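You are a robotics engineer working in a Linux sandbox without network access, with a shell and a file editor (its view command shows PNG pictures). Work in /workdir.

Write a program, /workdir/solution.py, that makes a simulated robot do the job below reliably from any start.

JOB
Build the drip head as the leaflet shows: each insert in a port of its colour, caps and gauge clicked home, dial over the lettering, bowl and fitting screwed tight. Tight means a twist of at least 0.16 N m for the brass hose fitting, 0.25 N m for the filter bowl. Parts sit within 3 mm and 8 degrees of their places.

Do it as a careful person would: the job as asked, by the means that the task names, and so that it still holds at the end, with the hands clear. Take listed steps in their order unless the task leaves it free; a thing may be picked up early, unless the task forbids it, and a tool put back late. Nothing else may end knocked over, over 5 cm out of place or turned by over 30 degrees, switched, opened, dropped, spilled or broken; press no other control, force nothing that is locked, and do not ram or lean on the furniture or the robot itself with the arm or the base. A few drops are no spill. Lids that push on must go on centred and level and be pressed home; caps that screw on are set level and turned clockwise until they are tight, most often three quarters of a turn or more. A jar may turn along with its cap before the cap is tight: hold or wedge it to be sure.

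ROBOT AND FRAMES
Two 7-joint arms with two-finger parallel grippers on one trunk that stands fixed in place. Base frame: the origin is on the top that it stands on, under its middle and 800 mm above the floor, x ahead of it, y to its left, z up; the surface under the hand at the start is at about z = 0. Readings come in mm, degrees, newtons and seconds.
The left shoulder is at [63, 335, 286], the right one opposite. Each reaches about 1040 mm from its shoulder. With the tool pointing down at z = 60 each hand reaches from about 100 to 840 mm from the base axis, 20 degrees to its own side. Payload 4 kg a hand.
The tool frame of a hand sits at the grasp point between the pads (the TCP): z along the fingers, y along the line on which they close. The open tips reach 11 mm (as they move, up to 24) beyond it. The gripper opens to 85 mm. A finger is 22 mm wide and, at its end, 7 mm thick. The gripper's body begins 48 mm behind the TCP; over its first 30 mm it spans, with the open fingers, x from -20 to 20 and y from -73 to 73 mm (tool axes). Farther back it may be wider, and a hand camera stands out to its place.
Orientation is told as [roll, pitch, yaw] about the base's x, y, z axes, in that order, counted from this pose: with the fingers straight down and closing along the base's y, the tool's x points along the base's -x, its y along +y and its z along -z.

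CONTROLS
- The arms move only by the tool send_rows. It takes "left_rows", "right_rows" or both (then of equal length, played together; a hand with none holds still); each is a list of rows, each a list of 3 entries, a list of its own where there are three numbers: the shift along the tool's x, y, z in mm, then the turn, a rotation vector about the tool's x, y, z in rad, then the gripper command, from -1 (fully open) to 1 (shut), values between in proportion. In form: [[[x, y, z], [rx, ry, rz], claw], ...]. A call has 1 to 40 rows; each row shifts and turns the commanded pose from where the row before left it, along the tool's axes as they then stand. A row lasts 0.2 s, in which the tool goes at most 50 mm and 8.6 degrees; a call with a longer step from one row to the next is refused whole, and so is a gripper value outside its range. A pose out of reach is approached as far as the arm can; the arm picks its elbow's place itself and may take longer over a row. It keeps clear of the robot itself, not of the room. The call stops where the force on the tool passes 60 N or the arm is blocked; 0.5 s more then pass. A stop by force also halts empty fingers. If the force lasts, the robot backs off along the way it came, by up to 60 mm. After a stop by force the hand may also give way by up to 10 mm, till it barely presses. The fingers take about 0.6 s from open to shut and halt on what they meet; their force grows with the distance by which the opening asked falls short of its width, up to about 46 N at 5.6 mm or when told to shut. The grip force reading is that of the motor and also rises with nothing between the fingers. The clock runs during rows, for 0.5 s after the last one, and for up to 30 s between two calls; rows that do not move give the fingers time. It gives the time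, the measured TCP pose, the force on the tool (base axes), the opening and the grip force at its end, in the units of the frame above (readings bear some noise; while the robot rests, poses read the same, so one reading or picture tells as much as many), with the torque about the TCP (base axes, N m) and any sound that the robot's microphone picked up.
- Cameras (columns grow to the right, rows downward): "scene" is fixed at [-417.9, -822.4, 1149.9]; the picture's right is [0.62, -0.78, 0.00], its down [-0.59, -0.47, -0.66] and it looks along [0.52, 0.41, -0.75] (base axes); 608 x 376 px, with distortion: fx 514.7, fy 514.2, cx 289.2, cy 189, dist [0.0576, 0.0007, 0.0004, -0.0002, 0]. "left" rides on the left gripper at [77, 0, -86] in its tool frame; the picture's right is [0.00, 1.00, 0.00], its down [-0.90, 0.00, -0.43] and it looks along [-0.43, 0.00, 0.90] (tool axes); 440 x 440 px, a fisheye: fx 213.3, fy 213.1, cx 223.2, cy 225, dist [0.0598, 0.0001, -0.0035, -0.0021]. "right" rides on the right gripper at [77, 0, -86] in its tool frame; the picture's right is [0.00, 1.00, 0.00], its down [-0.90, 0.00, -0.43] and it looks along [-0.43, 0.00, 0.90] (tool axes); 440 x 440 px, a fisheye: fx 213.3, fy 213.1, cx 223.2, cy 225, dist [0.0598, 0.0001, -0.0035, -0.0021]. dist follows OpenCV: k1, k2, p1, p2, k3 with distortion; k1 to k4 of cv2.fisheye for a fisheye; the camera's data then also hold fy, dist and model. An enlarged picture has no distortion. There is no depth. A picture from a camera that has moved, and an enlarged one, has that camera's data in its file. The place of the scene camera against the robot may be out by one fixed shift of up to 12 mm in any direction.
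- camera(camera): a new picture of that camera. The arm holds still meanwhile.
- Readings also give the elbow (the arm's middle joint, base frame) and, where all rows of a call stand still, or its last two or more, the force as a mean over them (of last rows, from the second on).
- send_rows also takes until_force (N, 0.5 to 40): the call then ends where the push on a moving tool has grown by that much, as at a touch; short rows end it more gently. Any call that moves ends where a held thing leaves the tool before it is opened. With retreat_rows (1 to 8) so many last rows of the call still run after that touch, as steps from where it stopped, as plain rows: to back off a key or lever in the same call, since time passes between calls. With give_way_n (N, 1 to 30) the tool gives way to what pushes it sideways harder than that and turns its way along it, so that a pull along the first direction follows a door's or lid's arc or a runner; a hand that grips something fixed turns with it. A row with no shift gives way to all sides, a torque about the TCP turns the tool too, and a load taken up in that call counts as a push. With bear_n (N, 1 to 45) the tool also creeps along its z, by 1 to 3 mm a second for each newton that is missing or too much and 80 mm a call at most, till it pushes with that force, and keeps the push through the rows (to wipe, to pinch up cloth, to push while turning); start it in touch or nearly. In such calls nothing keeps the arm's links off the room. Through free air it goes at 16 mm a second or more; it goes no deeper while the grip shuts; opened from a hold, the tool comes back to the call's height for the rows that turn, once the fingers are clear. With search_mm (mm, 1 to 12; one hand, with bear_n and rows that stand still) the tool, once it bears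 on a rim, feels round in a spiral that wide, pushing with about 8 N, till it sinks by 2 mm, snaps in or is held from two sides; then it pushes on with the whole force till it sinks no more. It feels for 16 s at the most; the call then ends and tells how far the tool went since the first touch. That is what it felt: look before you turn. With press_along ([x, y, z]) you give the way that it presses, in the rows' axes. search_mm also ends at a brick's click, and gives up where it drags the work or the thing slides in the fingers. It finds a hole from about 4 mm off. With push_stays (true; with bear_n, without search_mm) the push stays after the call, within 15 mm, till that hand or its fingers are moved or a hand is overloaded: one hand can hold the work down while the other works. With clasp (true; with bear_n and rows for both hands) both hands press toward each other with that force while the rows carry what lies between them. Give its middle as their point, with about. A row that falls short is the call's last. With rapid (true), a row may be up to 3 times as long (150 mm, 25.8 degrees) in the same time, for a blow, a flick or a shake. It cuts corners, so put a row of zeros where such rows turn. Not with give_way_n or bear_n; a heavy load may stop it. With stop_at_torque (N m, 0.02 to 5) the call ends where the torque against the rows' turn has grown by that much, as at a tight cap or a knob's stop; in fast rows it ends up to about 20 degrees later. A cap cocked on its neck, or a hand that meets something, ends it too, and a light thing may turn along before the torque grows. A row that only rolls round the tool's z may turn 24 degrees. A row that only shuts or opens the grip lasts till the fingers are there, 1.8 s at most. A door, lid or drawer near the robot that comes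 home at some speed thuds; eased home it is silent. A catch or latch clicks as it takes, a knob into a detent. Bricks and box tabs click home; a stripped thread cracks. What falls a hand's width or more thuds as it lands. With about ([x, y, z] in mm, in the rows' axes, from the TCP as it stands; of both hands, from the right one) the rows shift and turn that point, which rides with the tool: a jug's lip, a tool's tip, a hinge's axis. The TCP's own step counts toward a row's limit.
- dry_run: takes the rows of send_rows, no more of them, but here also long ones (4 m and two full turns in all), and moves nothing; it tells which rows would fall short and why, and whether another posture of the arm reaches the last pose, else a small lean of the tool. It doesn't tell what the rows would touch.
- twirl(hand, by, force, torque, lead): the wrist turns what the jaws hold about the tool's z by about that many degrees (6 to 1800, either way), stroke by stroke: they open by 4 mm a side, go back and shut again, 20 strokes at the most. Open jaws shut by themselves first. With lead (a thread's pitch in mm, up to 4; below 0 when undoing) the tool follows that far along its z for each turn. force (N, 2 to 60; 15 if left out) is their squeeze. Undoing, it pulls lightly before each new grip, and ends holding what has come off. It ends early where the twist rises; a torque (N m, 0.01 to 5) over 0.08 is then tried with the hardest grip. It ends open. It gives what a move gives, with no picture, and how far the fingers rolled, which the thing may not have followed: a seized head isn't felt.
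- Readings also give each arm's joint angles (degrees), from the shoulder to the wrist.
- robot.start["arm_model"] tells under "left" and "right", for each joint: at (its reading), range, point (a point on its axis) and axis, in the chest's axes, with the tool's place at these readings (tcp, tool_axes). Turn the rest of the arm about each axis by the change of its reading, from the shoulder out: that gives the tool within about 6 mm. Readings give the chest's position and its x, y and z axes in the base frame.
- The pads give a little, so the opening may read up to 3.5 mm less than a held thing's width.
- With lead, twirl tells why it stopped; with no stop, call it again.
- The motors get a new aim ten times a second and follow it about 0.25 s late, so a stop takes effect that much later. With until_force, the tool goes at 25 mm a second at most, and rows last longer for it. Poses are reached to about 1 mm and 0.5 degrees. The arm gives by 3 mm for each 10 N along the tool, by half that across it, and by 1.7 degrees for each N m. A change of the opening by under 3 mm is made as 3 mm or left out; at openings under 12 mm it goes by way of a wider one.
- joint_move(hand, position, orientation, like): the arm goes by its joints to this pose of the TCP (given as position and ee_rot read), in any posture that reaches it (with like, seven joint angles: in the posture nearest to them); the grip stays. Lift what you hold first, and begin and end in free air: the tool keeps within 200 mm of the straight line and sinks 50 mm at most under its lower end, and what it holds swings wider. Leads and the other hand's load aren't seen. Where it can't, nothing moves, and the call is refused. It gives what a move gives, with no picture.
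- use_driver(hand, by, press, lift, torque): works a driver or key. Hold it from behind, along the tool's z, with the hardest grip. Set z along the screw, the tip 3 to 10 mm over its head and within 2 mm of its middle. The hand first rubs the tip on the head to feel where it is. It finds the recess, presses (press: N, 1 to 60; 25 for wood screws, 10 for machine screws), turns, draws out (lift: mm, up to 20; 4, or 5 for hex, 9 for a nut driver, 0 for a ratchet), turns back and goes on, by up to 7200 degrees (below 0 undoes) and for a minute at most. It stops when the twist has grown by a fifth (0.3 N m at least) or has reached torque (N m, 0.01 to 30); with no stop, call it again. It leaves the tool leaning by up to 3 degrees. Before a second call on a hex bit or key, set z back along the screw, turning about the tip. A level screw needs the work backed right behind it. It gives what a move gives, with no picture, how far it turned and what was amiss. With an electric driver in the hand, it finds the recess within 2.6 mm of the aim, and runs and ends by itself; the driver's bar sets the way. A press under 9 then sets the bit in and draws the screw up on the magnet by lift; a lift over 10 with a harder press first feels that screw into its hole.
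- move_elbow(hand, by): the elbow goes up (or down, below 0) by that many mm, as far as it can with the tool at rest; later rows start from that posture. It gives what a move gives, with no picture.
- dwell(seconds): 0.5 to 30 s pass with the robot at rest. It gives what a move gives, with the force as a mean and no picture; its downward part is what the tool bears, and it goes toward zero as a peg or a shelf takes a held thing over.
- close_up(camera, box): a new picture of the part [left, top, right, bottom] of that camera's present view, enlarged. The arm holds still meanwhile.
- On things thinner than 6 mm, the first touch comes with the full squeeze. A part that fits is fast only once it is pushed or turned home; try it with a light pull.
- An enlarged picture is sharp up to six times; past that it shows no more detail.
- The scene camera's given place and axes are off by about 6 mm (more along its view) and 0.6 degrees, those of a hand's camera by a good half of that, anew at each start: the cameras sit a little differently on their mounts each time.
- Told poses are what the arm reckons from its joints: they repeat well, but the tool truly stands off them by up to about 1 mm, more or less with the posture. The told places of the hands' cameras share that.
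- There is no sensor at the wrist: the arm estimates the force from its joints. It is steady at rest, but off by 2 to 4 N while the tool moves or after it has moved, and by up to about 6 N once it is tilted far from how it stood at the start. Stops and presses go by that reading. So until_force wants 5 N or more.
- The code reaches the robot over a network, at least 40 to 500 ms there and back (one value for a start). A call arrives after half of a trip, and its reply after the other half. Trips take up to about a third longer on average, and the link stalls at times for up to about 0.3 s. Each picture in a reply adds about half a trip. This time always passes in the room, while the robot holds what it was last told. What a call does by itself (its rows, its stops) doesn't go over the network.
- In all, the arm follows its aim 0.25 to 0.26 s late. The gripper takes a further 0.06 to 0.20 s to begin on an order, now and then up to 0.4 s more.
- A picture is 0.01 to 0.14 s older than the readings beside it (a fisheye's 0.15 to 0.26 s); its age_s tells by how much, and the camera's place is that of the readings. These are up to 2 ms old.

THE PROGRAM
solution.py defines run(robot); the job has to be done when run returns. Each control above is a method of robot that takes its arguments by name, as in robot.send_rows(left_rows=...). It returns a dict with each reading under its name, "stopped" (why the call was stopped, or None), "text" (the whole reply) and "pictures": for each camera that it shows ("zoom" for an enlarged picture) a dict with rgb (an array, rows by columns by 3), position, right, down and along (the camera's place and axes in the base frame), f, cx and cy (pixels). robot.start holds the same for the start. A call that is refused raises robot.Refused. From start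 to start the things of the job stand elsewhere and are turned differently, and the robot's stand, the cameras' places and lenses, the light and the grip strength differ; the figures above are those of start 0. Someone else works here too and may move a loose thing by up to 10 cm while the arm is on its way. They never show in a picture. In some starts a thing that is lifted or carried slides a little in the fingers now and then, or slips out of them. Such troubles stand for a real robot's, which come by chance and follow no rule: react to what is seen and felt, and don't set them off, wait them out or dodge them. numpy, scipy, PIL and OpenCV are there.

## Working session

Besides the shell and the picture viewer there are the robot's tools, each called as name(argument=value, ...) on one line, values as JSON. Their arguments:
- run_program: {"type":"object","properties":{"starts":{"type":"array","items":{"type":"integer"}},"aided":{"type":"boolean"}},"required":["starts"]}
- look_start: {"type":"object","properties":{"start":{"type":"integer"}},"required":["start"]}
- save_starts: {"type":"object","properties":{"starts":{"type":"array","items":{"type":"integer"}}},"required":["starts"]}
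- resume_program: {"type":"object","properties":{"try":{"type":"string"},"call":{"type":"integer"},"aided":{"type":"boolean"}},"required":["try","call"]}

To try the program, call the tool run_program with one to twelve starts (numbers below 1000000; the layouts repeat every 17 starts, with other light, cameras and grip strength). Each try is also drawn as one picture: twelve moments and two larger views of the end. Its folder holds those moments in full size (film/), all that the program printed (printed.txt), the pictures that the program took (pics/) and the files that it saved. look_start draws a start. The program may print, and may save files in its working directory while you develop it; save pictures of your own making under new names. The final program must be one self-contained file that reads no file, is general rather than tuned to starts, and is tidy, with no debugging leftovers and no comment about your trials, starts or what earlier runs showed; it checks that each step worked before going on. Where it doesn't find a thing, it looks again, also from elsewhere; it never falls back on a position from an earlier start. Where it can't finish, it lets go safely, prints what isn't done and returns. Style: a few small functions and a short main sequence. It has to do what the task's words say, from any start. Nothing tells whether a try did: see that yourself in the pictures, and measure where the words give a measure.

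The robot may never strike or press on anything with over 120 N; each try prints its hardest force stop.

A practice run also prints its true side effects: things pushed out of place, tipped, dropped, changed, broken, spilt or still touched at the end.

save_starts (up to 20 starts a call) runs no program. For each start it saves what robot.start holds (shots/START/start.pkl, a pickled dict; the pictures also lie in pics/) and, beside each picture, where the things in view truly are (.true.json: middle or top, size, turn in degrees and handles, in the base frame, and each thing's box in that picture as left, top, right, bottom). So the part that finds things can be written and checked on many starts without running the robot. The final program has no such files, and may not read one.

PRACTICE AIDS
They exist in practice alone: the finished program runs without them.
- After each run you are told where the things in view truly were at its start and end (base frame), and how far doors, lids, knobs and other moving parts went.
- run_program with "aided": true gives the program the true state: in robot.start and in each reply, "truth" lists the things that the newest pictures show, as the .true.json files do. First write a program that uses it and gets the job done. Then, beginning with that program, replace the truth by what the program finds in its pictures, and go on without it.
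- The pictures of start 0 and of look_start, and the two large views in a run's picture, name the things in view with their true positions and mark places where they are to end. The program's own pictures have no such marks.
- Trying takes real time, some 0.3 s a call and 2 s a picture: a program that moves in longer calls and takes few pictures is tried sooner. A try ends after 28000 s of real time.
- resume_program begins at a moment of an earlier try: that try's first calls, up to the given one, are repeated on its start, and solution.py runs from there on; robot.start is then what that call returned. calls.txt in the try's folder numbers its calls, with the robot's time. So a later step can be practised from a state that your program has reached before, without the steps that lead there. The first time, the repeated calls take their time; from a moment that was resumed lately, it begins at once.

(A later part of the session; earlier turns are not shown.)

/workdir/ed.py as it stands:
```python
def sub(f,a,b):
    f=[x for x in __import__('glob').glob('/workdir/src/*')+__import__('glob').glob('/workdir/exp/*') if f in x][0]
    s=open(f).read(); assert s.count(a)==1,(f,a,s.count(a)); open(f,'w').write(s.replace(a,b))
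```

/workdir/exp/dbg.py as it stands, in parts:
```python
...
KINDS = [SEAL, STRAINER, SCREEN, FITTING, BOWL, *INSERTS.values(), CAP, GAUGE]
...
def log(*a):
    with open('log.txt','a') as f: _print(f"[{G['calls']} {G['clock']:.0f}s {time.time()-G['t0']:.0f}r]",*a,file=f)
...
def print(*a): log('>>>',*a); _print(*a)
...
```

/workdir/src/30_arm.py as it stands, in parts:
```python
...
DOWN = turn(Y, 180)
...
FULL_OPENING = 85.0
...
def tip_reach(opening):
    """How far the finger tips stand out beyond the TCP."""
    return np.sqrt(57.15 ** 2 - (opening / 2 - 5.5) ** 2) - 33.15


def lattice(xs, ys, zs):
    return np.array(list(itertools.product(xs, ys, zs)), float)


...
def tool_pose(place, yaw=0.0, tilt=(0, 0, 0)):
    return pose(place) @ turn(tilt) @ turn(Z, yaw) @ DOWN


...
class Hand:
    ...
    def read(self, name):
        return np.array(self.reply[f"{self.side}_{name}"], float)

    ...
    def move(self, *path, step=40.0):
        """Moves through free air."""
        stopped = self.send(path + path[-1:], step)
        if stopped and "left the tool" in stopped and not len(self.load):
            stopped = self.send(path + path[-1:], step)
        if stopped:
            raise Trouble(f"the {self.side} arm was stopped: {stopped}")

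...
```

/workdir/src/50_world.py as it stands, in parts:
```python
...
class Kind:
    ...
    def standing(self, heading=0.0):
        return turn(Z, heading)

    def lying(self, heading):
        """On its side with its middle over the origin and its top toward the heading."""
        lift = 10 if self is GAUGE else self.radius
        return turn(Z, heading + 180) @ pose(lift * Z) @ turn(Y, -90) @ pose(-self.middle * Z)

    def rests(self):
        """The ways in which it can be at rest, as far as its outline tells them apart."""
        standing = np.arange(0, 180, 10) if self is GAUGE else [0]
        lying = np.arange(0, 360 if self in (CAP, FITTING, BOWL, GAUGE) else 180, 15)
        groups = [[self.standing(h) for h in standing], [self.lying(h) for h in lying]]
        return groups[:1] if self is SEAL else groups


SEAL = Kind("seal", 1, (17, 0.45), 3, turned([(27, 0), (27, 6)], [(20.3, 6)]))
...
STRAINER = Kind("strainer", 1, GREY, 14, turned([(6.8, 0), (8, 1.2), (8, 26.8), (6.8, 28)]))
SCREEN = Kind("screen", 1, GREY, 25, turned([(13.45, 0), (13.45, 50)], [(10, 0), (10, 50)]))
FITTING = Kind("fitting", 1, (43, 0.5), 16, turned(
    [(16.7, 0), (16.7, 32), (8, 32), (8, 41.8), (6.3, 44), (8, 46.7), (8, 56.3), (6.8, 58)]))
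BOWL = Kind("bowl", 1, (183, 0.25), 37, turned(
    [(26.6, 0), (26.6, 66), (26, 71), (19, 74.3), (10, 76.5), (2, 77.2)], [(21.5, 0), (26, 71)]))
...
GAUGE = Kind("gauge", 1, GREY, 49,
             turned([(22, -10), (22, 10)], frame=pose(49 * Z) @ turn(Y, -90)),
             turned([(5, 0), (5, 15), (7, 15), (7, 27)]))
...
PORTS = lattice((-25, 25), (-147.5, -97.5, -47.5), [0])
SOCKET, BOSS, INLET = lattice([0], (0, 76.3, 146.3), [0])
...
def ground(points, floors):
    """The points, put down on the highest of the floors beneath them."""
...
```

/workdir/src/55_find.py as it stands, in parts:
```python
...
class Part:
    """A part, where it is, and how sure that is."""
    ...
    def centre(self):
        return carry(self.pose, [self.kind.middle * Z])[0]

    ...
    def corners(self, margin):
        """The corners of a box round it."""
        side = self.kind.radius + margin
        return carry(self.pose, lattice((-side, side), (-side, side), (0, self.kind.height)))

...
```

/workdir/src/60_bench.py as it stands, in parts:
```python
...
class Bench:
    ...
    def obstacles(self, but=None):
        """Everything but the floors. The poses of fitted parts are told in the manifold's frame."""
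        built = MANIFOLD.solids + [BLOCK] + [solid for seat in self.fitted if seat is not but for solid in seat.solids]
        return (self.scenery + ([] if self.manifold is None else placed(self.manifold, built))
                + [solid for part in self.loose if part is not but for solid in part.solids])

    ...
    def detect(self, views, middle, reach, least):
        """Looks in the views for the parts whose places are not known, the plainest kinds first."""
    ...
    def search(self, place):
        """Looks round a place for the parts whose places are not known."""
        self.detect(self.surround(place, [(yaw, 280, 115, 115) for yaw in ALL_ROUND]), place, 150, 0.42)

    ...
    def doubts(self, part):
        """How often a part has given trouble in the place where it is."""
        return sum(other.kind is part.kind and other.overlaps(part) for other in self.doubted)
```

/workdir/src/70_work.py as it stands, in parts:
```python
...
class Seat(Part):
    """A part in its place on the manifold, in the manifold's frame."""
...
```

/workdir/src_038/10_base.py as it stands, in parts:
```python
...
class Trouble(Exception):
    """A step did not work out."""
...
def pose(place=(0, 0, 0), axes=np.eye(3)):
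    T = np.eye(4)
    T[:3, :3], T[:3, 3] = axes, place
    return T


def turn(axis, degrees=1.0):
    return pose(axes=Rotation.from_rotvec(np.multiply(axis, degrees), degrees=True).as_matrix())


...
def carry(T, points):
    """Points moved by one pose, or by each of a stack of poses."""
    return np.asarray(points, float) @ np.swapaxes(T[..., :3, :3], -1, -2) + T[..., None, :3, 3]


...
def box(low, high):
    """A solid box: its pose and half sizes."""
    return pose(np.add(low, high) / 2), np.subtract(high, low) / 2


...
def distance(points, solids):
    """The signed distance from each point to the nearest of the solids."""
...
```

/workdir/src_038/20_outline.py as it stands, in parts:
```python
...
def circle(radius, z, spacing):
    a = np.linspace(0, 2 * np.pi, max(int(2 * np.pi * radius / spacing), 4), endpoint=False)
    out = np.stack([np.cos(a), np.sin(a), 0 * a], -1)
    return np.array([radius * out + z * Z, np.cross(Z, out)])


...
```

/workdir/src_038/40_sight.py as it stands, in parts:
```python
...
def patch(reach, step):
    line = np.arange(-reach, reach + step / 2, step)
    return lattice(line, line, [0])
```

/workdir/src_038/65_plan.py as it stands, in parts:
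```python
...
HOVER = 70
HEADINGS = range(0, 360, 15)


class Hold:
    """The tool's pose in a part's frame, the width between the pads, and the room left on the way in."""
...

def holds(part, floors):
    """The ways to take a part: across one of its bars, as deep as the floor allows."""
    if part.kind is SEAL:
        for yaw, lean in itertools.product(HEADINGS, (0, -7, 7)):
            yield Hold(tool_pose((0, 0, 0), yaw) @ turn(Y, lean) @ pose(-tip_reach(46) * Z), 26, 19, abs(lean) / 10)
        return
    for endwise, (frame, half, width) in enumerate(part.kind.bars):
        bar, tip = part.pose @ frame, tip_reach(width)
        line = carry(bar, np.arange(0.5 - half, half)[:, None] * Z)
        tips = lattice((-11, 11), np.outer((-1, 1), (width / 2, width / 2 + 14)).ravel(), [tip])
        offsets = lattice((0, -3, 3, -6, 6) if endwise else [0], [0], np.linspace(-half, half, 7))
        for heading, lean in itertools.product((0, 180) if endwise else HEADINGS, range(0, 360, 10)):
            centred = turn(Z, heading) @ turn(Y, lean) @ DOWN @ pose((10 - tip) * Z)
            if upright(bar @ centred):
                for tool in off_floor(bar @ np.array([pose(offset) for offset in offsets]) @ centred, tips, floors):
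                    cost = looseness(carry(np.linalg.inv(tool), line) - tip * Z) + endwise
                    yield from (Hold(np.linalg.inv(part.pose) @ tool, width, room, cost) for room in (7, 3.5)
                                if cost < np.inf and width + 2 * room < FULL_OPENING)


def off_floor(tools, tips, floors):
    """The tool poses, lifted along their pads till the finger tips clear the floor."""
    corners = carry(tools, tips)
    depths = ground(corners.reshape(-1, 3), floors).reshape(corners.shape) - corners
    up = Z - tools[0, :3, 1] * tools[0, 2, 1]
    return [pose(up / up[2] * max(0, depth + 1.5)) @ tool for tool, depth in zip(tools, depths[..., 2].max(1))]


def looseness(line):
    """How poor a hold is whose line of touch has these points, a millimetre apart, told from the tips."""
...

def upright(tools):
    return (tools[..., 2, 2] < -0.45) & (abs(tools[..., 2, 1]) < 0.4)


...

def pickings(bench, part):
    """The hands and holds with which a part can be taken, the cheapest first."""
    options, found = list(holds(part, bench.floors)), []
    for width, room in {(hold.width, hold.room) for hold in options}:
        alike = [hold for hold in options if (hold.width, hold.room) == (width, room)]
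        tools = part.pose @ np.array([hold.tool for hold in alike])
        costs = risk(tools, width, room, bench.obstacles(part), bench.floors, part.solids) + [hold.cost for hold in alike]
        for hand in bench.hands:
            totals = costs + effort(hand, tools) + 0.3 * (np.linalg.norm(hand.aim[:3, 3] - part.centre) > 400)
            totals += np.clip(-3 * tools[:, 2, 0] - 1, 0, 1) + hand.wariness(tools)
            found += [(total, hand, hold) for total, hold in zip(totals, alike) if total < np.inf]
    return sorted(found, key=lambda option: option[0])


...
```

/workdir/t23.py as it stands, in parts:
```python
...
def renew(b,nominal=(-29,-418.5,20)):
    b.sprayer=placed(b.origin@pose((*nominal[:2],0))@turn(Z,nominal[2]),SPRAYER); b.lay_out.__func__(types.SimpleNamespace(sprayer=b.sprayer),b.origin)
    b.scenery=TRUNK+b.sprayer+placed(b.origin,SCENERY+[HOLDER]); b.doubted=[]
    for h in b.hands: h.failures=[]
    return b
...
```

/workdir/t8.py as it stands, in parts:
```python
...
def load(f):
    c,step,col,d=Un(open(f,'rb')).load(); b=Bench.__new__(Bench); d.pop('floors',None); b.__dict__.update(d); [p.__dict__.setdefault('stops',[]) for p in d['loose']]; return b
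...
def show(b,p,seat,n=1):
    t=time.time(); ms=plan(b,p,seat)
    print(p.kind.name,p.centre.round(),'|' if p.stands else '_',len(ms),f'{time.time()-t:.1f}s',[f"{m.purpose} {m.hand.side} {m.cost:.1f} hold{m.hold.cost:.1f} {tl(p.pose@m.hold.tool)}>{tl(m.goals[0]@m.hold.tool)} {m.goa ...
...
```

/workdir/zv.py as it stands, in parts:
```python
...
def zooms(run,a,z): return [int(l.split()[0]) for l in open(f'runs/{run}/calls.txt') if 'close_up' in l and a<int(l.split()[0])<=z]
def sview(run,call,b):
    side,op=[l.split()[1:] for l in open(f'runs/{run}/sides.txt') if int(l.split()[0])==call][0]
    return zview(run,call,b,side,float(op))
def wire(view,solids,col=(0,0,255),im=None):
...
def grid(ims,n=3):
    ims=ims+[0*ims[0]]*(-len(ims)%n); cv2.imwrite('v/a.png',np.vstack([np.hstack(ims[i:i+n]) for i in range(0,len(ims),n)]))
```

View /workdir/v/a.png

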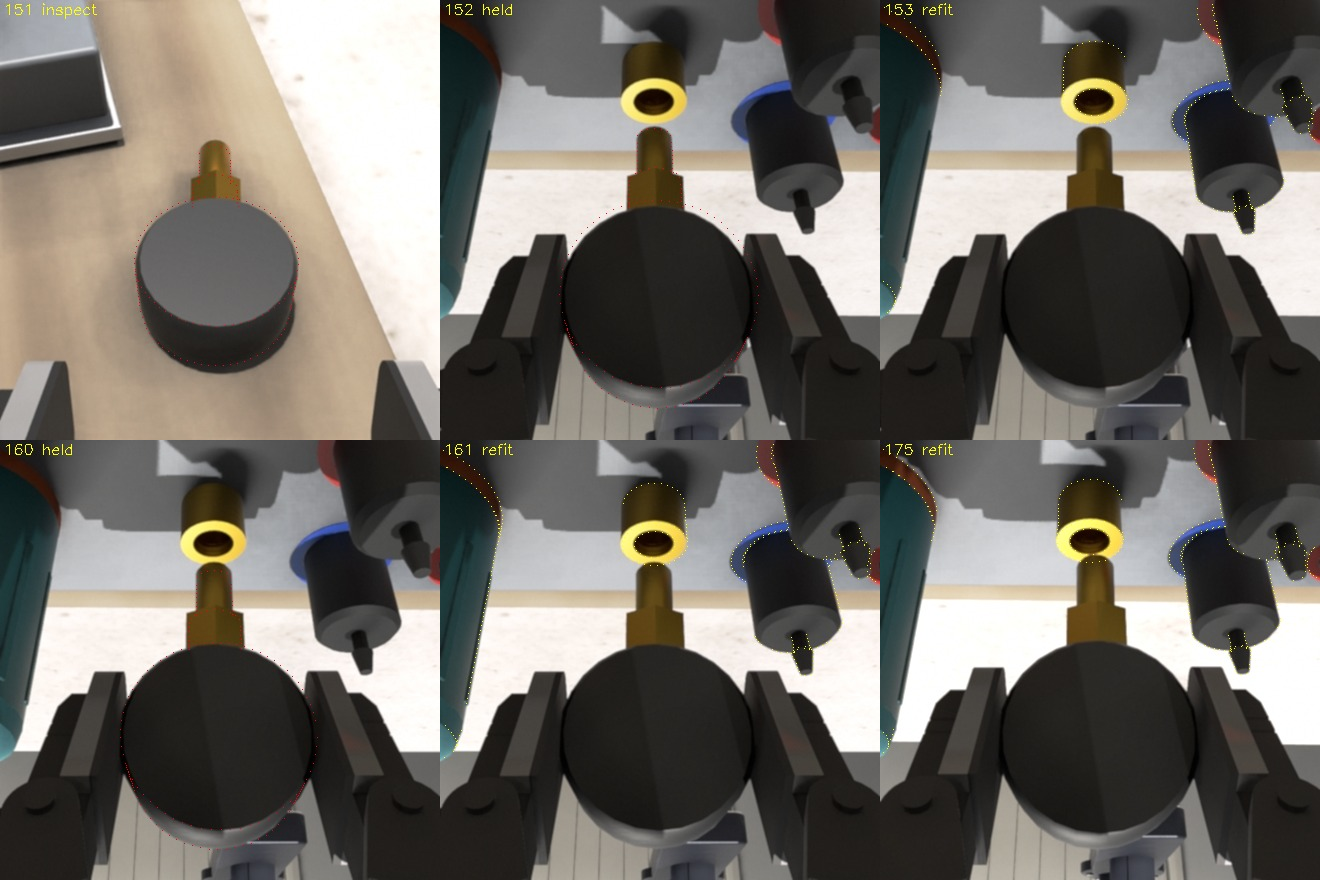

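```bash
cd /workdir; cat runs/037_start*/log.txt runs/038_start*/log.txt | grep -a " held " | awk '{print $5}' | sort -n | head -40 | tr '\n' ' '; python3 - <<'E'
from ed import sub
sub('55_','''    shifts = lattice(np.arange(-2, 2.1), [0], np.arange(-4, 14.1)) @ tool[:3, :3].T
''','''    play = round(kind.radius / 4)
    shifts = lattice(range(-play, play + 1), [0], range(-3 - play, 15)) @ tool[:3, :3].T
''')
sub('70_','''(0, -1.5), (0, 1.5),
         (-1.7, -1.5)''','''(0, -1.5), (0, 1.5),
         (-5.1, 0), (5.1, 0), (-1.7, -1.5)''')
sub('50_','''        groups = [[self.standing(h) for h in standing], [self.lying(h) for h in lying]]
        return groups[:1] if self is SEAL else groups
''','''        on_rim = pose(22 * Z) @ turn(Y, -70) @ turn(Z, 90) @ pose(-self.middle * Z)
        groups = [[turn(Z, h) for h in standing], [self.lying(h) for h in lying], [turn(Z, h) @ on_rim for h in lying]]
        return groups[:{SEAL: 1, GAUGE: 3}.get(self, 2)]
''')
sub('50_','''    def standing(self, heading=0.0):
        return turn(Z, heading)

''','')
sub('50_','GAUGE.bars.append((pose(19 * Z), 6, 15))','GAUGE.bars += [(pose(19 * Z), 6, 15), (pose(49 * Z) @ turn(Z, 90), 12, 20)]')
sub('50_','''    (120, box((0, -325, -10), (150, 110, 310))),
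    (104, box((0, 130, -10), (200, 400, 420))),
    (86, box((0, 352, -10), (100, 520, 220))))]''','''    (129, box((0, -325, -10), (150, 116, 310))),
    (119, box((0, 130, -10), (200, 400, 420))), (104, box((0, 130, 35), (200, 400, 420))),
    (93, box((0, 352, -10), (100, 520, 220))), (86, box((0, 352, 35), (100, 520, 220))))]''')
sub('50_','BOARD = box((-112.5, -351, 0), (107.5, 356, 13))','BOARD = box((-112.5, -351, 0), (108.5, 356, 13))')
sub('65_','''        offsets = lattice((0, -3, 3, -6, 6) if endwise else [0], [0], np.linspace(-half, half, 7))
''','''        offsets = patch(12, 3)[:, [0, 2, 1]] if endwise else lattice([0], [0], np.linspace(-half, half, 7))
''')
sub('65_','''floors) < 0.2] = 0
''','''floors) < 0.2] = -1
''')
sub('65_','''    return np.where((near > 1) & (far > 3), 4 * np.exp(-near.clip(0) / 3) + 3 * np.exp(-far.clip(0) / 10), np.inf)
''','''    costs = 4 * np.exp(-near.clip(0) / 3) + 3 * np.exp(-far.clip(0) / 10) + (near < 1) * (20 - 4 * near)
    return np.where((near > -1) & (far > 3), costs, np.inf)
''')
E
cat > t24.py <<'E'
from t23 import *
import collections
np.set_printoptions(suppress=True,precision=1,linewidth=200)
RUNS={0:'034_start0',2:'036_start2',3:'038_start3',4:'038_start4',5:'038_start5',6:'037_start6',7:'038_start7',8:'037_start8',9:'038_start9',10:'037_start10',11:'038_start11',12:'038_start12',13:'037_start13',14:'038_start14',15:'038_start15',16:'038_start16'}
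def world(s):
    b=renew(load(f'runs/{RUNS[s]}/state00.pkl'),*[(-95,-420,42)]*(s==14)); b.start=[p for p in b.loose]; b.loose=[]; return b
def surface(kind):
    P=[]
    for F,prof,_ in kind.shape.pieces:
        for (r0,z0),(r1,z1) in zip(prof,prof[1:]):
            for t in (0,.5,1): P.append(carry(F,circle(r0+t*(r1-r0),z0+t*(z1-z0),5)[0]))
    return np.vstack(P)
def sample_part(b,rng):
    while True:
        src=b.start[rng.integers(len(b.start))]; kind=src.kind
        if kind is SEAL: continue
        goal=carry(b.manifold,[{FITTING:INLET,STRAINER:INLET,SCREEN:BOSS,BOWL:BOSS,GAUGE:SOCKET}.get(kind,PORTS[rng.integers(6)])])[0]
        t=rng.random(); p=(1-t)*src.centre+t*goal; S=surface(kind); R=kind.lying(rng.random()*360)
        O=b.obstacles()+b.floors
        def at(p): return pose(ground([p],b.floors)[0])@R
        def free(T): return distance(carry(T,S)+0.3*Z,O).min()>-0.05
        d=turn(Z,rng.random()*360)[:3,0]; T=at(p+15*d)
        if not free(T) or T[2,3]-R[2,3]>40: continue
        p=p+15*d
        for k in range(int(rng.exponential(70))):
            q=p+k*d; U=at(q)
            if U[2,3]>T[2,3]+1: break
            if free(U): T=U
            elif U[2,3]>T[2,3]-1 and distance(carry(U,S),b.obstacles()).min()<0 or abs(U[2,3]-T[2,3])<1: break
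        if carry(np.linalg.inv(b.origin),[T[:3,3]])[0,1]>-580: return Part(kind,T)
if __name__=='__main__':
    rng=np.random.default_rng(int(sys.argv[1])); out=[]; t0=time.time()
    W={s:world(s) for s in (2,3,4,5,6,7,8,9,10,11,12,13,14,15,16)}
    for i in range(int(sys.argv[2])):
        s=list(W)[rng.integers(len(W))]; b=W[s]; p=sample_part(b,rng)
        pk=pickings(b,p); c=pk[0][0] if pk else np.inf; out.append((s,p.kind.name,p.pose,c))
        if c>15: print(s,p.kind.name,'base',p.centre,'mf',carry(np.linalg.inv(b.origin),[p.centre])[0],p.pose[:2,2],f'{c:.1f}',flush=True)
    c=np.array([o[3] for o in out]); print(len(c),(c>15).sum(),np.isinf(c).sum(),time.time()-t0); pickle.dump(out,open(f'/tmp/mc{sys.argv[1]}.pkl','wb'))
E
(OMP_NUM_THREADS=1 python3 t24.py 1 200 > /tmp/o1 2>&1 & OMP_NUM_THREADS=1 python3 t24.py 2 200 > /tmp/o2 2>&1; wait); cat /tmp/o1 /tmp/o2
```

```text
None None None None None None None None None None None None None None None None None None None None None None None None None None None None None None None None None None None None None None None None 14 green insert base [ 357.1 -161.8   20. ] mf [ 58.4 -51.3  20. ] [0.3 1. ] inf
16 blue insert base [ 171.4 -651.8    7. ] mf [-124.7 -293.2    7. ] [-0.5 -0.9] inf
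15 green insert base [ 307.7 -448.3   20. ] mf [  13.8 -187.7   20. ] [-0.9  0.5] inf
5 cap base [ -25.  -361.7   14. ] mf [-322.5 -102.5   14. ] [-0.9  0.3] inf
8 red insert base [ 420.1 -415.8    7. ] mf [ 122.1 -156.     7. ] [0.2 1. ] inf
9 red insert base [ 274.5 -330.     7. ] mf [ -21.3 -370.3    7. ] [ 0.8 -0.6] inf
7 strainer base [114.5 303.7   8. ] mf [-183.9  263.1    8. ] [0.8 0.6] 25.3
15 green insert base [ 264.6 -623.5    7. ] mf [ -24.8 -363.9    7. ] [0.9 0.5] inf
13 green insert base [ 116.1 -337.5    7. ] mf [-182.1 -176.6    7. ] [0.2 1. ] inf
10 blue insert base [ 281.3 -725.7    7. ] mf [ -16.4 -366.3    7. ] [ 0.2 -1. ] inf
15 cap base [ 499.5 -623.7   14. ] mf [ 210.1 -358.1   14. ] [ 1.  -0.1] inf
14 cap base [ -28.  -441.9   14. ] mf [-325.1 -333.6   14. ] [-1.   0.1] inf
3 red insert base [ 295.2 -343.5   20. ] mf [  -1.2 -183.8   20. ] [1.  0.3] inf
7 green insert base [ 420.  -102.3    7. ] mf [ 121.4 -142.9    7. ] [-0.3 -1. ] inf
200 14 13 105.61604642868042
5 green insert base [ 418.4 -454.6    7. ] mf [ 121.1 -194.3    7. ] [0.3 1. ] inf
8 green insert base [ 311.9 -446.2   20. ] mf [  14.  -186.9   20. ] [0.8 0.6] inf
4 cap base [ 299.  -350.7   27. ] mf [   1.7 -191.3   27. ] [-0.9  0.4] inf
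5 red insert base [ 261.5 -445.4   20. ] mf [ -35.9 -185.5   20. ] [-0.9 -0.5] inf
9 red insert base [ 121.2 -313.     7. ] mf [-174.7 -354.3    7. ] [ 0.8 -0.5] inf
7 cap base [-295.2 -218.5   14. ] mf [-593.9 -258.9   14. ] [0.8 0.6] inf
200 6 6 105.4376814365387
```

```bash
cd /workdir; cat runs/037_start*/log.txt runs/038_start*/log.txt | grep -a "  held " | sed -E 's/.*held ([-0-9.]+) .*/\1/' | sort -n | head -40 | tr '\n' ' '; python3 - <<'E'
from ed import sub
s=open('src/65_plan.py').read(); a=s.index('def holds('); z=s.index('def upright(')
s=s[:a]+'''def holds(part, floors, bars):
    """The ways to take a part: across one of its bars, as deep as the floor allows."""
    if part.kind is SEAL:
        for yaw, lean in itertools.product(HEADINGS, (0, -7, 7)):
            yield Hold(tool_pose((0, 0, 0), yaw) @ turn(Y, lean) @ pose(-tip_reach(46) * Z), 26, 19, abs(lean) / 10)
        return
    for frame, half, width, headings, offsets, extra in bars:
        bar, tip = part.pose @ frame, tip_reach(width)
        line = carry(bar, np.arange(0.5 - half, half)[:, None] * Z)
        tips = lattice((-11, 11), np.outer((-1, 1), (width / 2, width / 2 + 14)).ravel(), [tip])
        for heading, lean in itertools.product(headings, range(0, 360, 10)):
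            centred = turn(Z, heading) @ turn(Y, lean) @ DOWN @ pose((10 - tip) * Z)
            if upright(bar @ centred):
                for tool in off_floor(bar @ np.array([pose(offset) for offset in offsets]) @ centred, tips, floors):
                    cost = looseness(carry(np.linalg.inv(tool), line) - tip * Z) + extra
                    yield from (Hold(np.linalg.inv(part.pose) @ tool, width, room, cost) for room in (7, 3.5)
                                if cost < np.inf and width + 2 * room < FULL_OPENING)


'''+s[s.index('def off_floor'):]
open('/tmp/alt.py','w').write(s)
sub('65_','itertools.product((0, 180) if endwise else HEADINGS, range(0, 360, 10))','itertools.product(ACROSS if endwise else HEADINGS, range(0, 360, 10))')
sub('65_','''HEADINGS = range(0, 360, 15)
''','''HEADINGS = range(0, 360, 15)
ACROSS = (0, 180, 14, -14, 166, 194)
''')
sub('65_','''- tip * Z) + endwise
''','''- tip * Z) + endwise * (1 + 3 * (heading % 180 > 0))
''')
E
cat > t25.py <<'E'
from t24 import *
W={}
for s,n,T,c in pickle.load(open('/tmp/mc1.pkl','rb'))+pickle.load(open('/tmp/mc2.pkl','rb')):
    if c>15:
        b=W.setdefault(s,None) or W.__setitem__(s,world(s)) or W[s]; p=Part([k for k in KINDS if k.name==n][0],T); print(s,carry(np.linalg.inv(b.origin),[p.centre])[0],end=' '); show(b,p,Seat(p.kind,PORTS[0]))
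E
python3 t25.py
```

```text
0.01 0.28 0.36 0.37 0.44 0.45 0.45 0.47 0.48 0.48 0.48 0.49 0.49 0.49 0.49 0.49 0.50 0.50 0.50 0.50 0.51 0.51 0.51 0.51 0.51 0.51 0.51 0.51 0.52 0.52 0.52 0.52 0.52 0.52 0.52 0.52 0.53 0.53 0.53 0.53 14 [ 58.4 -51.3  20. ] green insert [ 357. -162.   20.] _ 77 1.3s ['lay left 18.2 hold5.6 t10uy-3>t10uy-1 [ 115. -168.]']
16 [-124.7 -293.2    7. ] blue insert [ 171. -652.    7.] _ 21 0.9s ['lay right 16.3 hold5.3 t0y-14>t0y74 [ 194. -592.]']
15 [  13.8 -187.7   20. ] green insert [ 308. -448.   20.] _ 21 0.9s ['lay right 17.7 hold5.6 t10dy76>t10dy149 [ 302. -490.]']
5 [-322.5 -102.5   14. ] cap [ -25. -362.   14.] _ 0 1.5s []
8 [ 122.1 -156.     7. ] red insert [ 420. -416.    7.] _ 4 1.3s ['lay right 20.3 hold6.1 t10dy0>t10dy134 [ 370. -492.]']
9 [ -21.3 -370.3    7. ] red insert [ 275. -330.    7.] _ 2 1.0s ['lay left 40.1 hold5.7 t60uy64>t60uy164 [ 339. -242.]']
7 [-183.9  263.1    8. ] strainer [114. 304.   8.] _ 22 2.1s ['lay right 20.1 hold6.7 t30dy144>t30dy104 [104. 161.]']
15 [ -24.8 -363.9    7. ] green insert [ 265. -623.    7.] _ 0 0.9s []
13 [-182.1 -176.6    7. ] green insert [ 116. -337.    7.] _ 0 1.7s []
10 [ -16.4 -366.3    7. ] blue insert [ 281. -726.    7.] _ 0 0.6s []
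15 [ 210.1 -358.1   14. ] cap [ 500. -624.   14.] _ 0 1.7s []
14 [-325.1 -333.6   14. ] cap [ -28. -442.   14.] _ 91 1.7s ['lay right 19.1 hold6.3 t30uy-80>t30uy44 [ 229. -336.]']
3 [  -1.2 -183.8   20. ] red insert [ 295. -344.   20.] _ 37 1.0s ['lay left 19.1 hold5.7 t10uy93>t10uy166 [ 118. -172.]']
7 [ 121.4 -142.9    7. ] green insert [ 420. -102.    7.] _ 8 1.3s ['lay left 43.2 hold6.8 t30uy177>t30uy-166 [ 349. -185.]']
5 [ 121.1 -194.3    7. ] green insert [ 418. -455.    7.] _ 0 1.2s []
8 [  14.  -186.9   20. ] green insert [ 312. -446.   20.] _ 21 0.7s ['lay right 19.4 hold5.3 t0y-70>t0y106 [ 380. -493.]']
4 [   1.7 -191.3   27. ] cap [ 299. -351.   27.] _ 21 1.2s ['lay left 19.7 hold6.5 t10uy82>t10uy-1 [ 103. -175.]']
5 [ -35.9 -185.5   20. ] red insert [ 261. -445.   20.] _ 21 0.8s ['lay right 18.9 hold5.6 t10dy104>t10dy121 [ 277. -490.]']
9 [-174.7 -354.3    7. ] red insert [ 121. -313.    7.] _ 16 1.6s ['lay left 48.8 hold6.2 t60uy44>t60uy106 [ 194. -281.]']
7 [-593.9 -258.9   14. ] cap [-295. -219.   14.] _ 0 1.3s []
```

```bash
cd /workdir; python3 - <<'E'
from ed import sub
sub('70_','''        if seen.score > 0.3:
            move.grasp = np.linalg.inv(hand.pose) @ seen.pose
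''','''        if seen.score > 0.3:
            move.grasp = np.linalg.inv(hand.pose) @ seen.pose
        elif seen.score < 0.15 and move.purpose == "seat":
            raise Trouble(f"the {part.kind.name} has turned in the hand")
''')
E
python3 t23.py | grep -v "^ \[\|^\[\["; (OMP_NUM_THREADS=1 python3 t24.py 3 300 > /tmp/o1 2>&1 & OMP_NUM_THREADS=1 python3 t24.py 4 300 > /tmp/o2 2>&1; wait); cat /tmp/o1 /tmp/o2
```

```text
038_start12 [('red insert', array([ 242., -630.,    7.]))]
red insert [ 241.6 -629.6    7. ] [ 1.  0. -0.] [[-11.1  56.7 -88. ]]
red insert [ 242. -630.    7.] _ 16 3.3s ['lay right 37.9 hold3.1 t20dy-88>t20dy135 [ 269. -505.]']
5900 4096
038_start16 [('red insert', array([ 307., -754.,    7.]))]
red insert [ 306.9 -754.     7. ] [-0.9  0.4 -0. ] [[ 46.1   8.6 -88. ]]
red insert [ 307. -754.    7.] _ 21 3.6s ['lay right 20.1 hold6.8 t20dy-127>t20dy46 [ 204. -607.]']
7380 6632
038_start14 [('green insert', array([ 169., -620.,    7.])), ('cap', array([  76., -393.,   14.]))]
cap [  76. -393.   14.] [ 0.7  0.7 -0. ] [[ -2.9 185.6 -81. ]]
cap [  76. -393.   14.] _ 0 2.7s []
8968 3264
Still running in the background as job /tmp/bash_jobs.1000/526baa98b56e (pid 11668).
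```

```bash
cd /workdir; cat /tmp/o1 /tmp/o2 | sed -E 's/  +/ /g'
```

```text
15 blue insert base [ 421.7 -300.2 7. ] mf [123.8 -36.6 7. ] [0.1 1. ] inf
15 red insert base [ 414.9 -427.3 7. ] mf [ 120.4 -163.9 7. ] [-0.4 -0.9] inf
300 2 2 479.2628650665283
16 cap base [ 575.4 -730.6 14. ] mf [ 279.7 -369.7 14. ] [-0.5 0.9] inf
9 blue insert base [ 252.2 -325. 7. ] mf [ -43.7 -365.5 7. ] [-1. 0.3] 33.6
3 green insert base [ 294.5 -346.3 20. ] mf [ -1.8 -186.6 20. ] [-0.8 -0.6] inf
16 green insert base [ 281.5 -546.3 20. ] mf [ -15.3 -187.1 20. ] [-0.8 -0.6] inf
7 red insert base [ 104. -294. 7.] mf [-194.8 -334.5 7. ] [-0.6 0.8] 27.2
10 red insert base [ 310.5 -800.8 7. ] mf [ 12.9 -441.4 7. ] [ 0.2 -1. ] inf
14 red insert base [ 418.5 -393.9 7. ] mf [ 121.1 -283. 7. ] [-0.3 1. ] 36.1
14 green insert base [ 422.3 -226.3 7. ] mf [ 124. -115.4 7. ] [-0.1 -1. ] inf
300 8 5 465.6876018047333
```

```bash
cd /workdir; python3 - <<'E'
from ed import sub
s=open('src/65_plan.py').read(); a=s.index('def holds('); z=s.index('def off_floor(')
s=s[:a]+'''def holds(part, floors, makeshift=False):
    """The ways to take a part across its main bar or, as a makeshift, its other ones; as deep as the floor allows."""
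    if part.kind is SEAL:
        for yaw, lean in itertools.product(HEADINGS, (-21, -14, 14, 21) if makeshift else (0, -7, 7)):
            yield Hold(tool_pose((0, 0, 0), yaw) @ turn(Y, lean) @ pose(-tip_reach(46) * Z), 26, 19, abs(lean) / 10)
        return
    headings = [(end + skew, 1 + abs(skew) / 4) for end in (0, 180) for skew in range(-24, 25, 12)]
    for frame, half, width in part.kind.bars[1:] if makeshift else part.kind.bars[:1]:
        bar, tip = part.pose @ frame, tip_reach(width)
        line = carry(bar, np.arange(0.5 - half, half)[:, None] * Z)
        tips = lattice((-11, 11), np.outer((-1, 1), (width / 2, width / 2 + 14)).ravel(), [tip])
        offsets = patch(12, 3)[:, [0, 2, 1]] if makeshift else lattice([0], [0], np.linspace(-half, half, 7))
        places = bar @ np.array([pose(offset) for offset in offsets])
        for (heading, extra), lean in itertools.product(headings if makeshift else [(h, 0) for h in HEADINGS], range(0, 360, 10)):
            centred = turn(Z, heading) @ turn(Y, lean) @ DOWN @ pose((10 - tip) * Z)
            for tool in off_floor(places @ centred, tips, floors) if upright(bar @ centred) else ():
                cost = looseness(carry(np.linalg.inv(tool), line) - tip * Z) + extra
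                yield from (Hold(np.linalg.inv(part.pose) @ tool, width, room, cost) for room in (7, 3.5)
                            if cost < np.inf and width + 2 * room < FULL_OPENING)


'''+s[z:]
s=s.replace('ACROSS = (0, 180, 14, -14, 166, 194)\n','')
s=s.replace('''def pickings(bench, part):
    """The hands and holds with which a part can be taken, the cheapest first."""
    options, found = list(holds(part, bench.floors)), []
''','''def pickings(bench, part, makeshift=False):
    """The hands and holds with which a part can be taken, the cheapest first."""
    options, found = list(holds(part, bench.floors, makeshift)), []
''')
s=s.replace('''    return sorted(found, key=lambda option: option[0])
''','''    if not makeshift and (bench.doubts(part) or all(total > 6 for total, _, _ in found)):
        found += pickings(bench, part, True)
    return sorted(found, key=lambda option: option[0])
''')
open('src/65_plan.py','w').write(s)
E
sed -i 's/mc1.pkl/mc3.pkl/; s/mc2.pkl/mc4.pkl/' t25.py; python3 t25.py; python3 - <<'E'
from t24 import *
b=world(9)
for p in b.start[:2]+b.start[-6:]: show(b,p,Seat(p.kind,{FITTING:INLET,STRAINER:INLET,SCREEN:BOSS,BOWL:BOSS,GAUGE:SOCKET,SEAL:BOSS}.get(p.kind,PORTS[0])))
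for h in (0,3,6,9,12,15,18,21):
    p=Part(GAUGE,pose((150,100,0))@GAUGE.rests()[2][h]); show(b,p,Seat(GAUGE,SOCKET))
E
```

```text
15 [123.8 -36.6   7. ] blue insert [ 422. -300.    7.] _ 0 2.4s []
15 [ 120.4 -163.9    7. ] red insert [ 415. -427.    7.] _ 21 1.2s ['lay right 44.9 hold9.0 t0y-0>t0y9 [ 356. -488.]']
16 [ 279.7 -369.7   14. ] cap [ 575. -731.   14.] _ 0 2.9s []
9 [ -43.7 -365.5    7. ] blue insert [ 252. -325.    7.] _ 21 1.6s ['lay left 23.6 hold8.5 t50uy97>t50uy39 [ 210. -273.]']
3 [  -1.8 -186.6   20. ] green insert [ 295. -346.   20.] _ 34 0.8s ['lay right 25.3 hold8.5 t10uy-76>t10uy-9 [ 384. -162.]']
16 [ -15.3 -187.1   20. ] green insert [ 281. -546.   20.] _ 21 0.7s ['lay right 21.0 hold8.3 t0y106>t0y111 [ 286. -589.]']
7 [-194.8 -334.5    7. ] red insert [ 104. -294.    7.] _ 30 2.6s ['lay left 37.7 hold3.5 t30dy-144>t30dy-150 [ 216. -272.]']
10 [  12.9 -441.4    7. ] red insert [ 310. -801.    7.] _ 21 2.7s ['lay right 27.0 hold8.7 t40dy170>t40dy171 [ 114. -631.]']
14 [ 121.1 -283.     7. ] red insert [ 418. -394.    7.] _ 0 1.4s []
14 [ 124.  -115.4    7. ] green insert [ 422. -226.    7.] _ 0 2.3s []
seal [297. 345.  24.] | 28 0.0s ['seat left 2.6 hold0.7 t7dy-180>t7dy-120 [299. 117.]']
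red insert [ 176. -330.   14.] | 33 1.2s ['seat left 3.7 hold1.2 t30uy75>t30uy180 [ 272. -107.]']
cap [ 472. -372.   14.] _ 21 0.6s ['lay right 13.1 hold0.2 t30dy67>t30dy150 [ 231. -208.]']
cap [ 165. -233.   14.] _ 21 0.5s ['seat right 7.3 hold1.4 t51uy-22>t40dy-30 [ 272. -107.]']
gauge [220. 264.  23.] _ 21 1.5s ['lay right 12.7 hold0.2 t1y123>t0y-75 [217. 233.]']
cap [207. 133.  27.] _ 21 0.4s ['seat left 4.8 hold1.0 t52uy-140>t40dy15 [ 272. -107.]']
cap [ 291. -175.   27.] _ 21 0.4s ['seat left 7.6 hold1.4 t51uy121>t40dy15 [ 272. -107.]']
strainer [239. 383.  27.] | 164 1.2s ['seat left 2.5 hold1.1 t20dy180>t20dy-135 [299. 187.]']
gauge [150. 100.  22.] _ 15 1.2s ['lay left 18.5 hold1.0 t41dy94>t50uy-15 [  62. -158.]']
gauge [150. 100.  22.] _ 21 1.3s ['lay left 17.0 hold1.0 t41uy-41>t50dy105 [ 51. 144.]']
gauge [150. 100.  22.] _ 21 1.4s ['lay left 17.5 hold1.0 t41uy4>t50dy105 [ 51. 144.]']
gauge [150. 100.  22.] _ 2 1.2s ['lay right 38.6 hold1.0 t30dy-136>t60uy-45 [76. 32.]']
gauge [150. 100.  22.] _ 68 5.1s ['seat right 2.7 hold1.0 t30uy-0>t40dy90 [298.  40.]']
gauge [150. 100.  22.] _ 6 1.3s ['lay left 39.9 hold1.0 t30dy136>t60uy15 [ 74. 174.]']
gauge [150. 100.  22.] _ 18 1.3s ['lay right 21.5 hold1.0 t41uy-4>t50dy-120 [  48. -124.]']
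gauge [150. 100.  22.] _ 14 1.2s ['lay right 20.9 hold1.2 t31dy-138>t60uy-15 [ 86. 179.]']
```

```bash
cd /workdir; python3 - <<'E'
from ed import sub
sub('65_','''    if not makeshift and (bench.doubts(part) or all(total > 6 for total, _, _ in found)):
''','''    hard = bench.doubts(part) or all(total > 6 for total, _, _ in found) or part.kind is GAUGE and not part.stands
    if hard and not makeshift:
''')
E
python3 - <<'E'
from t24 import *
b=world(9)
for h in (0,3,6,9,12,15,18,21):
    p=Part(GAUGE,pose((150,100,0))@GAUGE.rests()[2][h]); show(b,p,Seat(GAUGE,SOCKET))
for p in b.start:
    if p.kind is GAUGE: show(b,p,Seat(GAUGE,SOCKET))
E
cat t9.py; grep -a "STILL MISSING gauge\|DROP" runs/038_start4/log.txt | tail -12 | cut -c1-120; ls runs/038_start4/miss*; ls runs/038_start15/miss*
```

```text
gauge [150. 100.  22.] _ 15 11.2s ['lay left 18.5 hold1.0 t41dy94>t50uy-15 [  62. -158.]']
gauge [150. 100.  22.] _ 22 5.1s ['seat right 5.6 hold1.4 t30uy-135>t40dy90 [298.  40.]']
gauge [150. 100.  22.] _ 101 4.4s ['seat left 3.8 hold1.0 t30dy90>t40uy-90 [298.  40.]']
gauge [150. 100.  22.] _ 48 5.2s ['seat right 2.7 hold1.0 t30uy-45>t40dy90 [298.  40.]']
gauge [150. 100.  22.] _ 68 5.0s ['seat right 2.7 hold1.0 t30uy-0>t40dy90 [298.  40.]']
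gauge [150. 100.  22.] _ 34 5.1s ['seat right 3.0 hold1.0 t30uy45>t40dy90 [298.  40.]']
gauge [150. 100.  22.] _ 21 4.6s ['seat right 7.5 hold4.0 t31uy97>t40dy102 [298.  40.]']
gauge [150. 100.  22.] _ 21 6.2s ['seat right 10.8 hold4.1 t31uy128>t40dy78 [298.  40.]']
gauge [220. 264.  23.] _ 21 3.2s ['lay right 12.7 hold0.2 t1y123>t0y-75 [217. 233.]']
# offline re-run of the first survey against the truth at the start
import sys; sys.path.insert(0,'/workdir')
from zv import *
import re
run=sys.argv[1]
b=load(f'runs/{run}/state00.pkl'); old=list(b.loose); b.loose=[]
log=open(f'runs/{run}/log.txt').read()
end=int(re.search(r'\[(\d+) [^\n]*SAVED',log).group(1))
calls=[l for l in open(f'runs/{run}/calls.txt') if 'close_up' in l and int(l.split()[0])<=end][-20:]
vs=[zview(run,int(l.split()[0]),b,'left' if 'left' in l else 'right') for l in calls]
t=time.time(); b.detect(vs,b.origin[:3,3],560,0.25); print(run,f'{time.time()-t:.0f}s',len(old),len(b.loose))
for p in b.loose:
    o=min((q for q in old if q.kind is p.kind),key=lambda q:np.linalg.norm(q.centre-p.centre),default=None)
    d=np.linalg.norm(o.corners(0).mean(0)-p.corners(0).mean(0)) if o else 99
    if d>1 or 0.05<abs(p.pose[2,2])<0.9: print('  ',p.kind.name,p.centre.round(),f'{p.score:.2f} pitch {p.pose[2,2]:.2f} was',o and o.centre.round(),o and f'{o.score:.2f}')
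[1404 2821s 4263r]   STILL MISSING gauge near [58.1  8.5 11.6] []
[1555 3118s 4620r]   DROP at [ 102.1 -122.9   42.9]
[1601 3244s 4743r]   DROP at [ 249.7 -148.3  148.8]
[1635 3324s 4823r]   STILL MISSING gauge near [ 239.3 -148.6  138.8] []
[1730 3484s 5006r]   STILL MISSING gauge near [  85.8 -194.9   10. ] []
[1821 3625s 5170r]   STILL MISSING gauge near [  84.2 -193.8   10. ] []
[1914 3777s 5339r]   STILL MISSING gauge near [  85.6 -194.5   10. ] []
[2005 3927s 5503r]   STILL MISSING gauge near [  82.9 -192.8   10. ] []
[2097 4075s 5677r]   STILL MISSING gauge near [  86.2 -194.2   10. ] []
[2188 4218s 5837r]   STILL MISSING gauge near [  85.  -194.7   10. ] []
[2289 4392s 6009r]   STILL MISSING gauge near [56.6  8.6 11.8] []
[2380 4533s 6166r]   STILL MISSING gauge near [  86.8 -194.5   10. ] []
runs/038_start4/miss0352.pkl
runs/038_start4/miss0562.pkl
runs/038_start4/miss0602.pkl
runs/038_start4/miss1013.pkl
runs/038_start4/miss1404.pkl
runs/038_start4/miss1635.pkl
runs/038_start4/miss1730.pkl
runs/038_start4/miss1821.pkl
runs/038_start4/miss1914.pkl
runs/038_start4/miss2005.pkl
runs/038_start4/miss2097.pkl
runs/038_start4/miss2188.pkl
runs/038_start4/miss2289.pkl
runs/038_start4/miss2380.pkl
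runs/038_start15/miss1088.pkl
runs/038_start15/miss1198.pkl
runs/038_start15/miss1311.pkl
runs/038_start15/miss1417.pkl
runs/038_start15/miss1524.pkl
runs/038_start15/miss1633.pkl
runs/038_start15/miss1747.pkl
runs/038_start15/miss1859.pkl
runs/038_start15/miss2030.pkl
runs/038_start15/miss2135.pkl
```

```bash
cd /workdir; python3 - <<'E'
from ed import sub
sub('55_','''    if not seen.stands and 0.2 < seen.score < 0.6 and np.ptp([view.told for view in views], axis=0).max() > 50:
''','''    doubtful = seen.score < 0.6 and (kind is SEAL or not seen.stands and seen.score > 0.2)
    if doubtful and np.ptp([view.told for view in views], axis=0).max() > 50:
''')
sub('55_','''    if seen.stands or len(kind.ends) == 2 or seen.score < 0.2:''','''    if seen.stands or len(kind.ends) == 2 or seen.score < 0.2:''')
E
cat > t9.py <<'E'
from zv import *
from t23 import renew
import re
def redo(run,pk,a,z,drop=None,middle=None,reach=560,least=0.25):
    b=renew(load(f'runs/{run}/{pk}.pkl'),*[(-95,-420,42)]*run.endswith('14')); old=list(b.loose); b.loose=[p for p in old if drop and p.kind is not drop]
    calls=zooms(run,a,z); vs=[sview(run,c,b) for c in calls]
    t=time.time(); b.detect(vs,b.origin[:3,3] if middle is None else np.array(middle),reach,least); print(run,pk,len(vs),f'{time.time()-t:.0f}s',len(old),len(b.loose),flush=True)
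    for p in b.loose:
        o=min((q for q in old if q.kind is p.kind),key=lambda q:np.linalg.norm(q.centre-p.centre),default=None)
        d=np.linalg.norm(o.corners(0).mean(0)-p.corners(0).mean(0)) if o else 99
        if d>1: print('  ',p.kind.name,p.centre.round(),f'{p.score:.2f} pitch {p.pose[2,2]:.2f} x {p.pose[2,0]:.2f} was',o and o.centre.round(),o and f'{o.score:.2f}')
    return b,vs
if __name__=='__main__':
    for run in sys.argv[1:]:
        end=int(re.search(r'\[(\d+) [^\n]*SAVED',open(f'runs/{run}/log.txt').read()).group(1))
        redo(run,'state00',zooms(run,0,end)[-20]-1,end)
E
cat > t26.py <<'E'
from t9 import *
redo('038_start4','miss1635',1621,1635,GAUGE,(239,-148,0),150,0.42)
print(zooms('038_start4',1635,1730))
z=zooms('038_start4',1635,1700); redo('038_start4','miss1635',1635,z[min(35,len(z)-1)],GAUGE,reach=660)
z=zooms('038_start15',1088,1160); redo('038_start15','miss1088',1088,z[min(35,len(z)-1)],GAUGE,reach=660)
redo('038_start11','miss0147',134,147,SEAL,(298,60,0),150,0.42)
E
(OMP_NUM_THREADS=1 python3 t9.py 038_start3 038_start4 038_start5 038_start7 038_start9 038_start11 038_start12 038_start14 038_start15 038_start16 > /tmp/o1 2>&1 & OMP_NUM_THREADS=1 python3 t26.py > /tmp/o2 2>&1; wait); cat /tmp/o1 /tmp/o2
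```

```text
Still running in the background as job /tmp/bash_jobs.1000/7708376aca28 (pid 11830).
```

```bash
sleep 120; cat /tmp/o1 /tmp/o2
```

```text
038_start3 state00 20 69s 18 18
038_start4 state00 20 70s 18 18
038_start5 state00 20 67s 18 18
038_start7 state00 20 67s 18 18
038_start9 state00 20 71s 18 18
038_start11 state00 20 67s 18 18
038_start12 state00 20 69s 18 18
038_start14 state00 20 66s 18 18
038_start15 state00 20 67s 18 18
038_start16 state00 20 66s 18 18
038_start4 miss1635 5 10s 0 1
   gauge [  89. -197.   21.] 0.65 pitch 0.82 x -0.02 was None None
[1643, 1644, 1645, 1648, 1649, 1650, 1653, 1654, 1655, 1658, 1659, 1660, 1663, 1664, 1665, 1668, 1669, 1670, 1673, 1674, 1675, 1678, 1679, 1680, 1685, 1686, 1687, 1693, 1694, 1695, 1698, 1699, 1700, 1703, 1704, 1705, 1708, 1711, 1714, 1717, 1720, 1723, 1726]
038_start4 miss1635 33 41s 0 1
   gauge [  88. -195.   22.] 0.59 pitch 0.35 x -0.01 was None None
038_start15 miss1088 36 36s 0 1
   gauge [234. -38.  35.] 0.55 pitch 0.34 x -0.02 was None None
038_start11 miss0147 4 3s 17 17
```

```bash
cd /workdir; python3 - <<'E'
from ed import sub
sub('55_','''    turns = range(20, 341, 10) if kind is GAUGE else [180]''','''    turns = range(20, 341, 10) if kind is GAUGE and abs(seen.pose[2, 0]) > 0.5 else [180]''')
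E
cat > t26.py <<'E'
from t9 import *
import t8
G=t8.g
for name in ('fit_resting','fit_leaning'):
    def w(o,name):
        def f(*a):
            r=o(*a); print('     ',name,r.kind.name,r.centre.round(),f'{r.score:.2f} pitch {r.pose[2,2]:.2f}') if r.score>0.3 or r.kind.name=='seal' else 0; return r
        return f
    G[name]=w(G[name],name)
b,vs=redo('038_start4','miss1635',1623,1635,GAUGE,(239,-148,0),150,0.42)
b2,vs2=redo('038_start11','miss0147',134,147,SEAL,(298,60,0),150,0.42)
print([(p.kind.name,p.centre) for p in b2.loose if p.kind is SEAL],b2.fitted)
grid([wire(v,[s for p in b.loose for s in p.solids]) for v in vs[:3]]+[wire(v,[]) for v in vs2[:3]])
E
python3 t26.py
```

```text
      fit_resting gauge [  89. -197.   22.] 0.52 pitch 0.34
      fit_leaning gauge [  89. -197.   21.] 0.65 pitch 0.82
038_start4 miss1635 4 9s 0 1
   gauge [  89. -197.   21.] 0.65 pitch 0.82 x -0.02 was None None
      fit_resting seal [296.  83.  52.] 0.60 pitch 1.00
      fit_leaning seal [297.  86.  68.] 0.85 pitch 0.72
      fit_resting seal [308. 133.  52.] 0.06 pitch 1.00
      fit_leaning seal [307. 143.  40.] 0.07 pitch 0.71
      fit_resting seal [312. -62.  52.] 0.10 pitch 1.00
      fit_leaning seal [317. -69.  45.] 0.07 pitch 0.89
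038_start11 miss0147 4 3s 17 17
[] []
```

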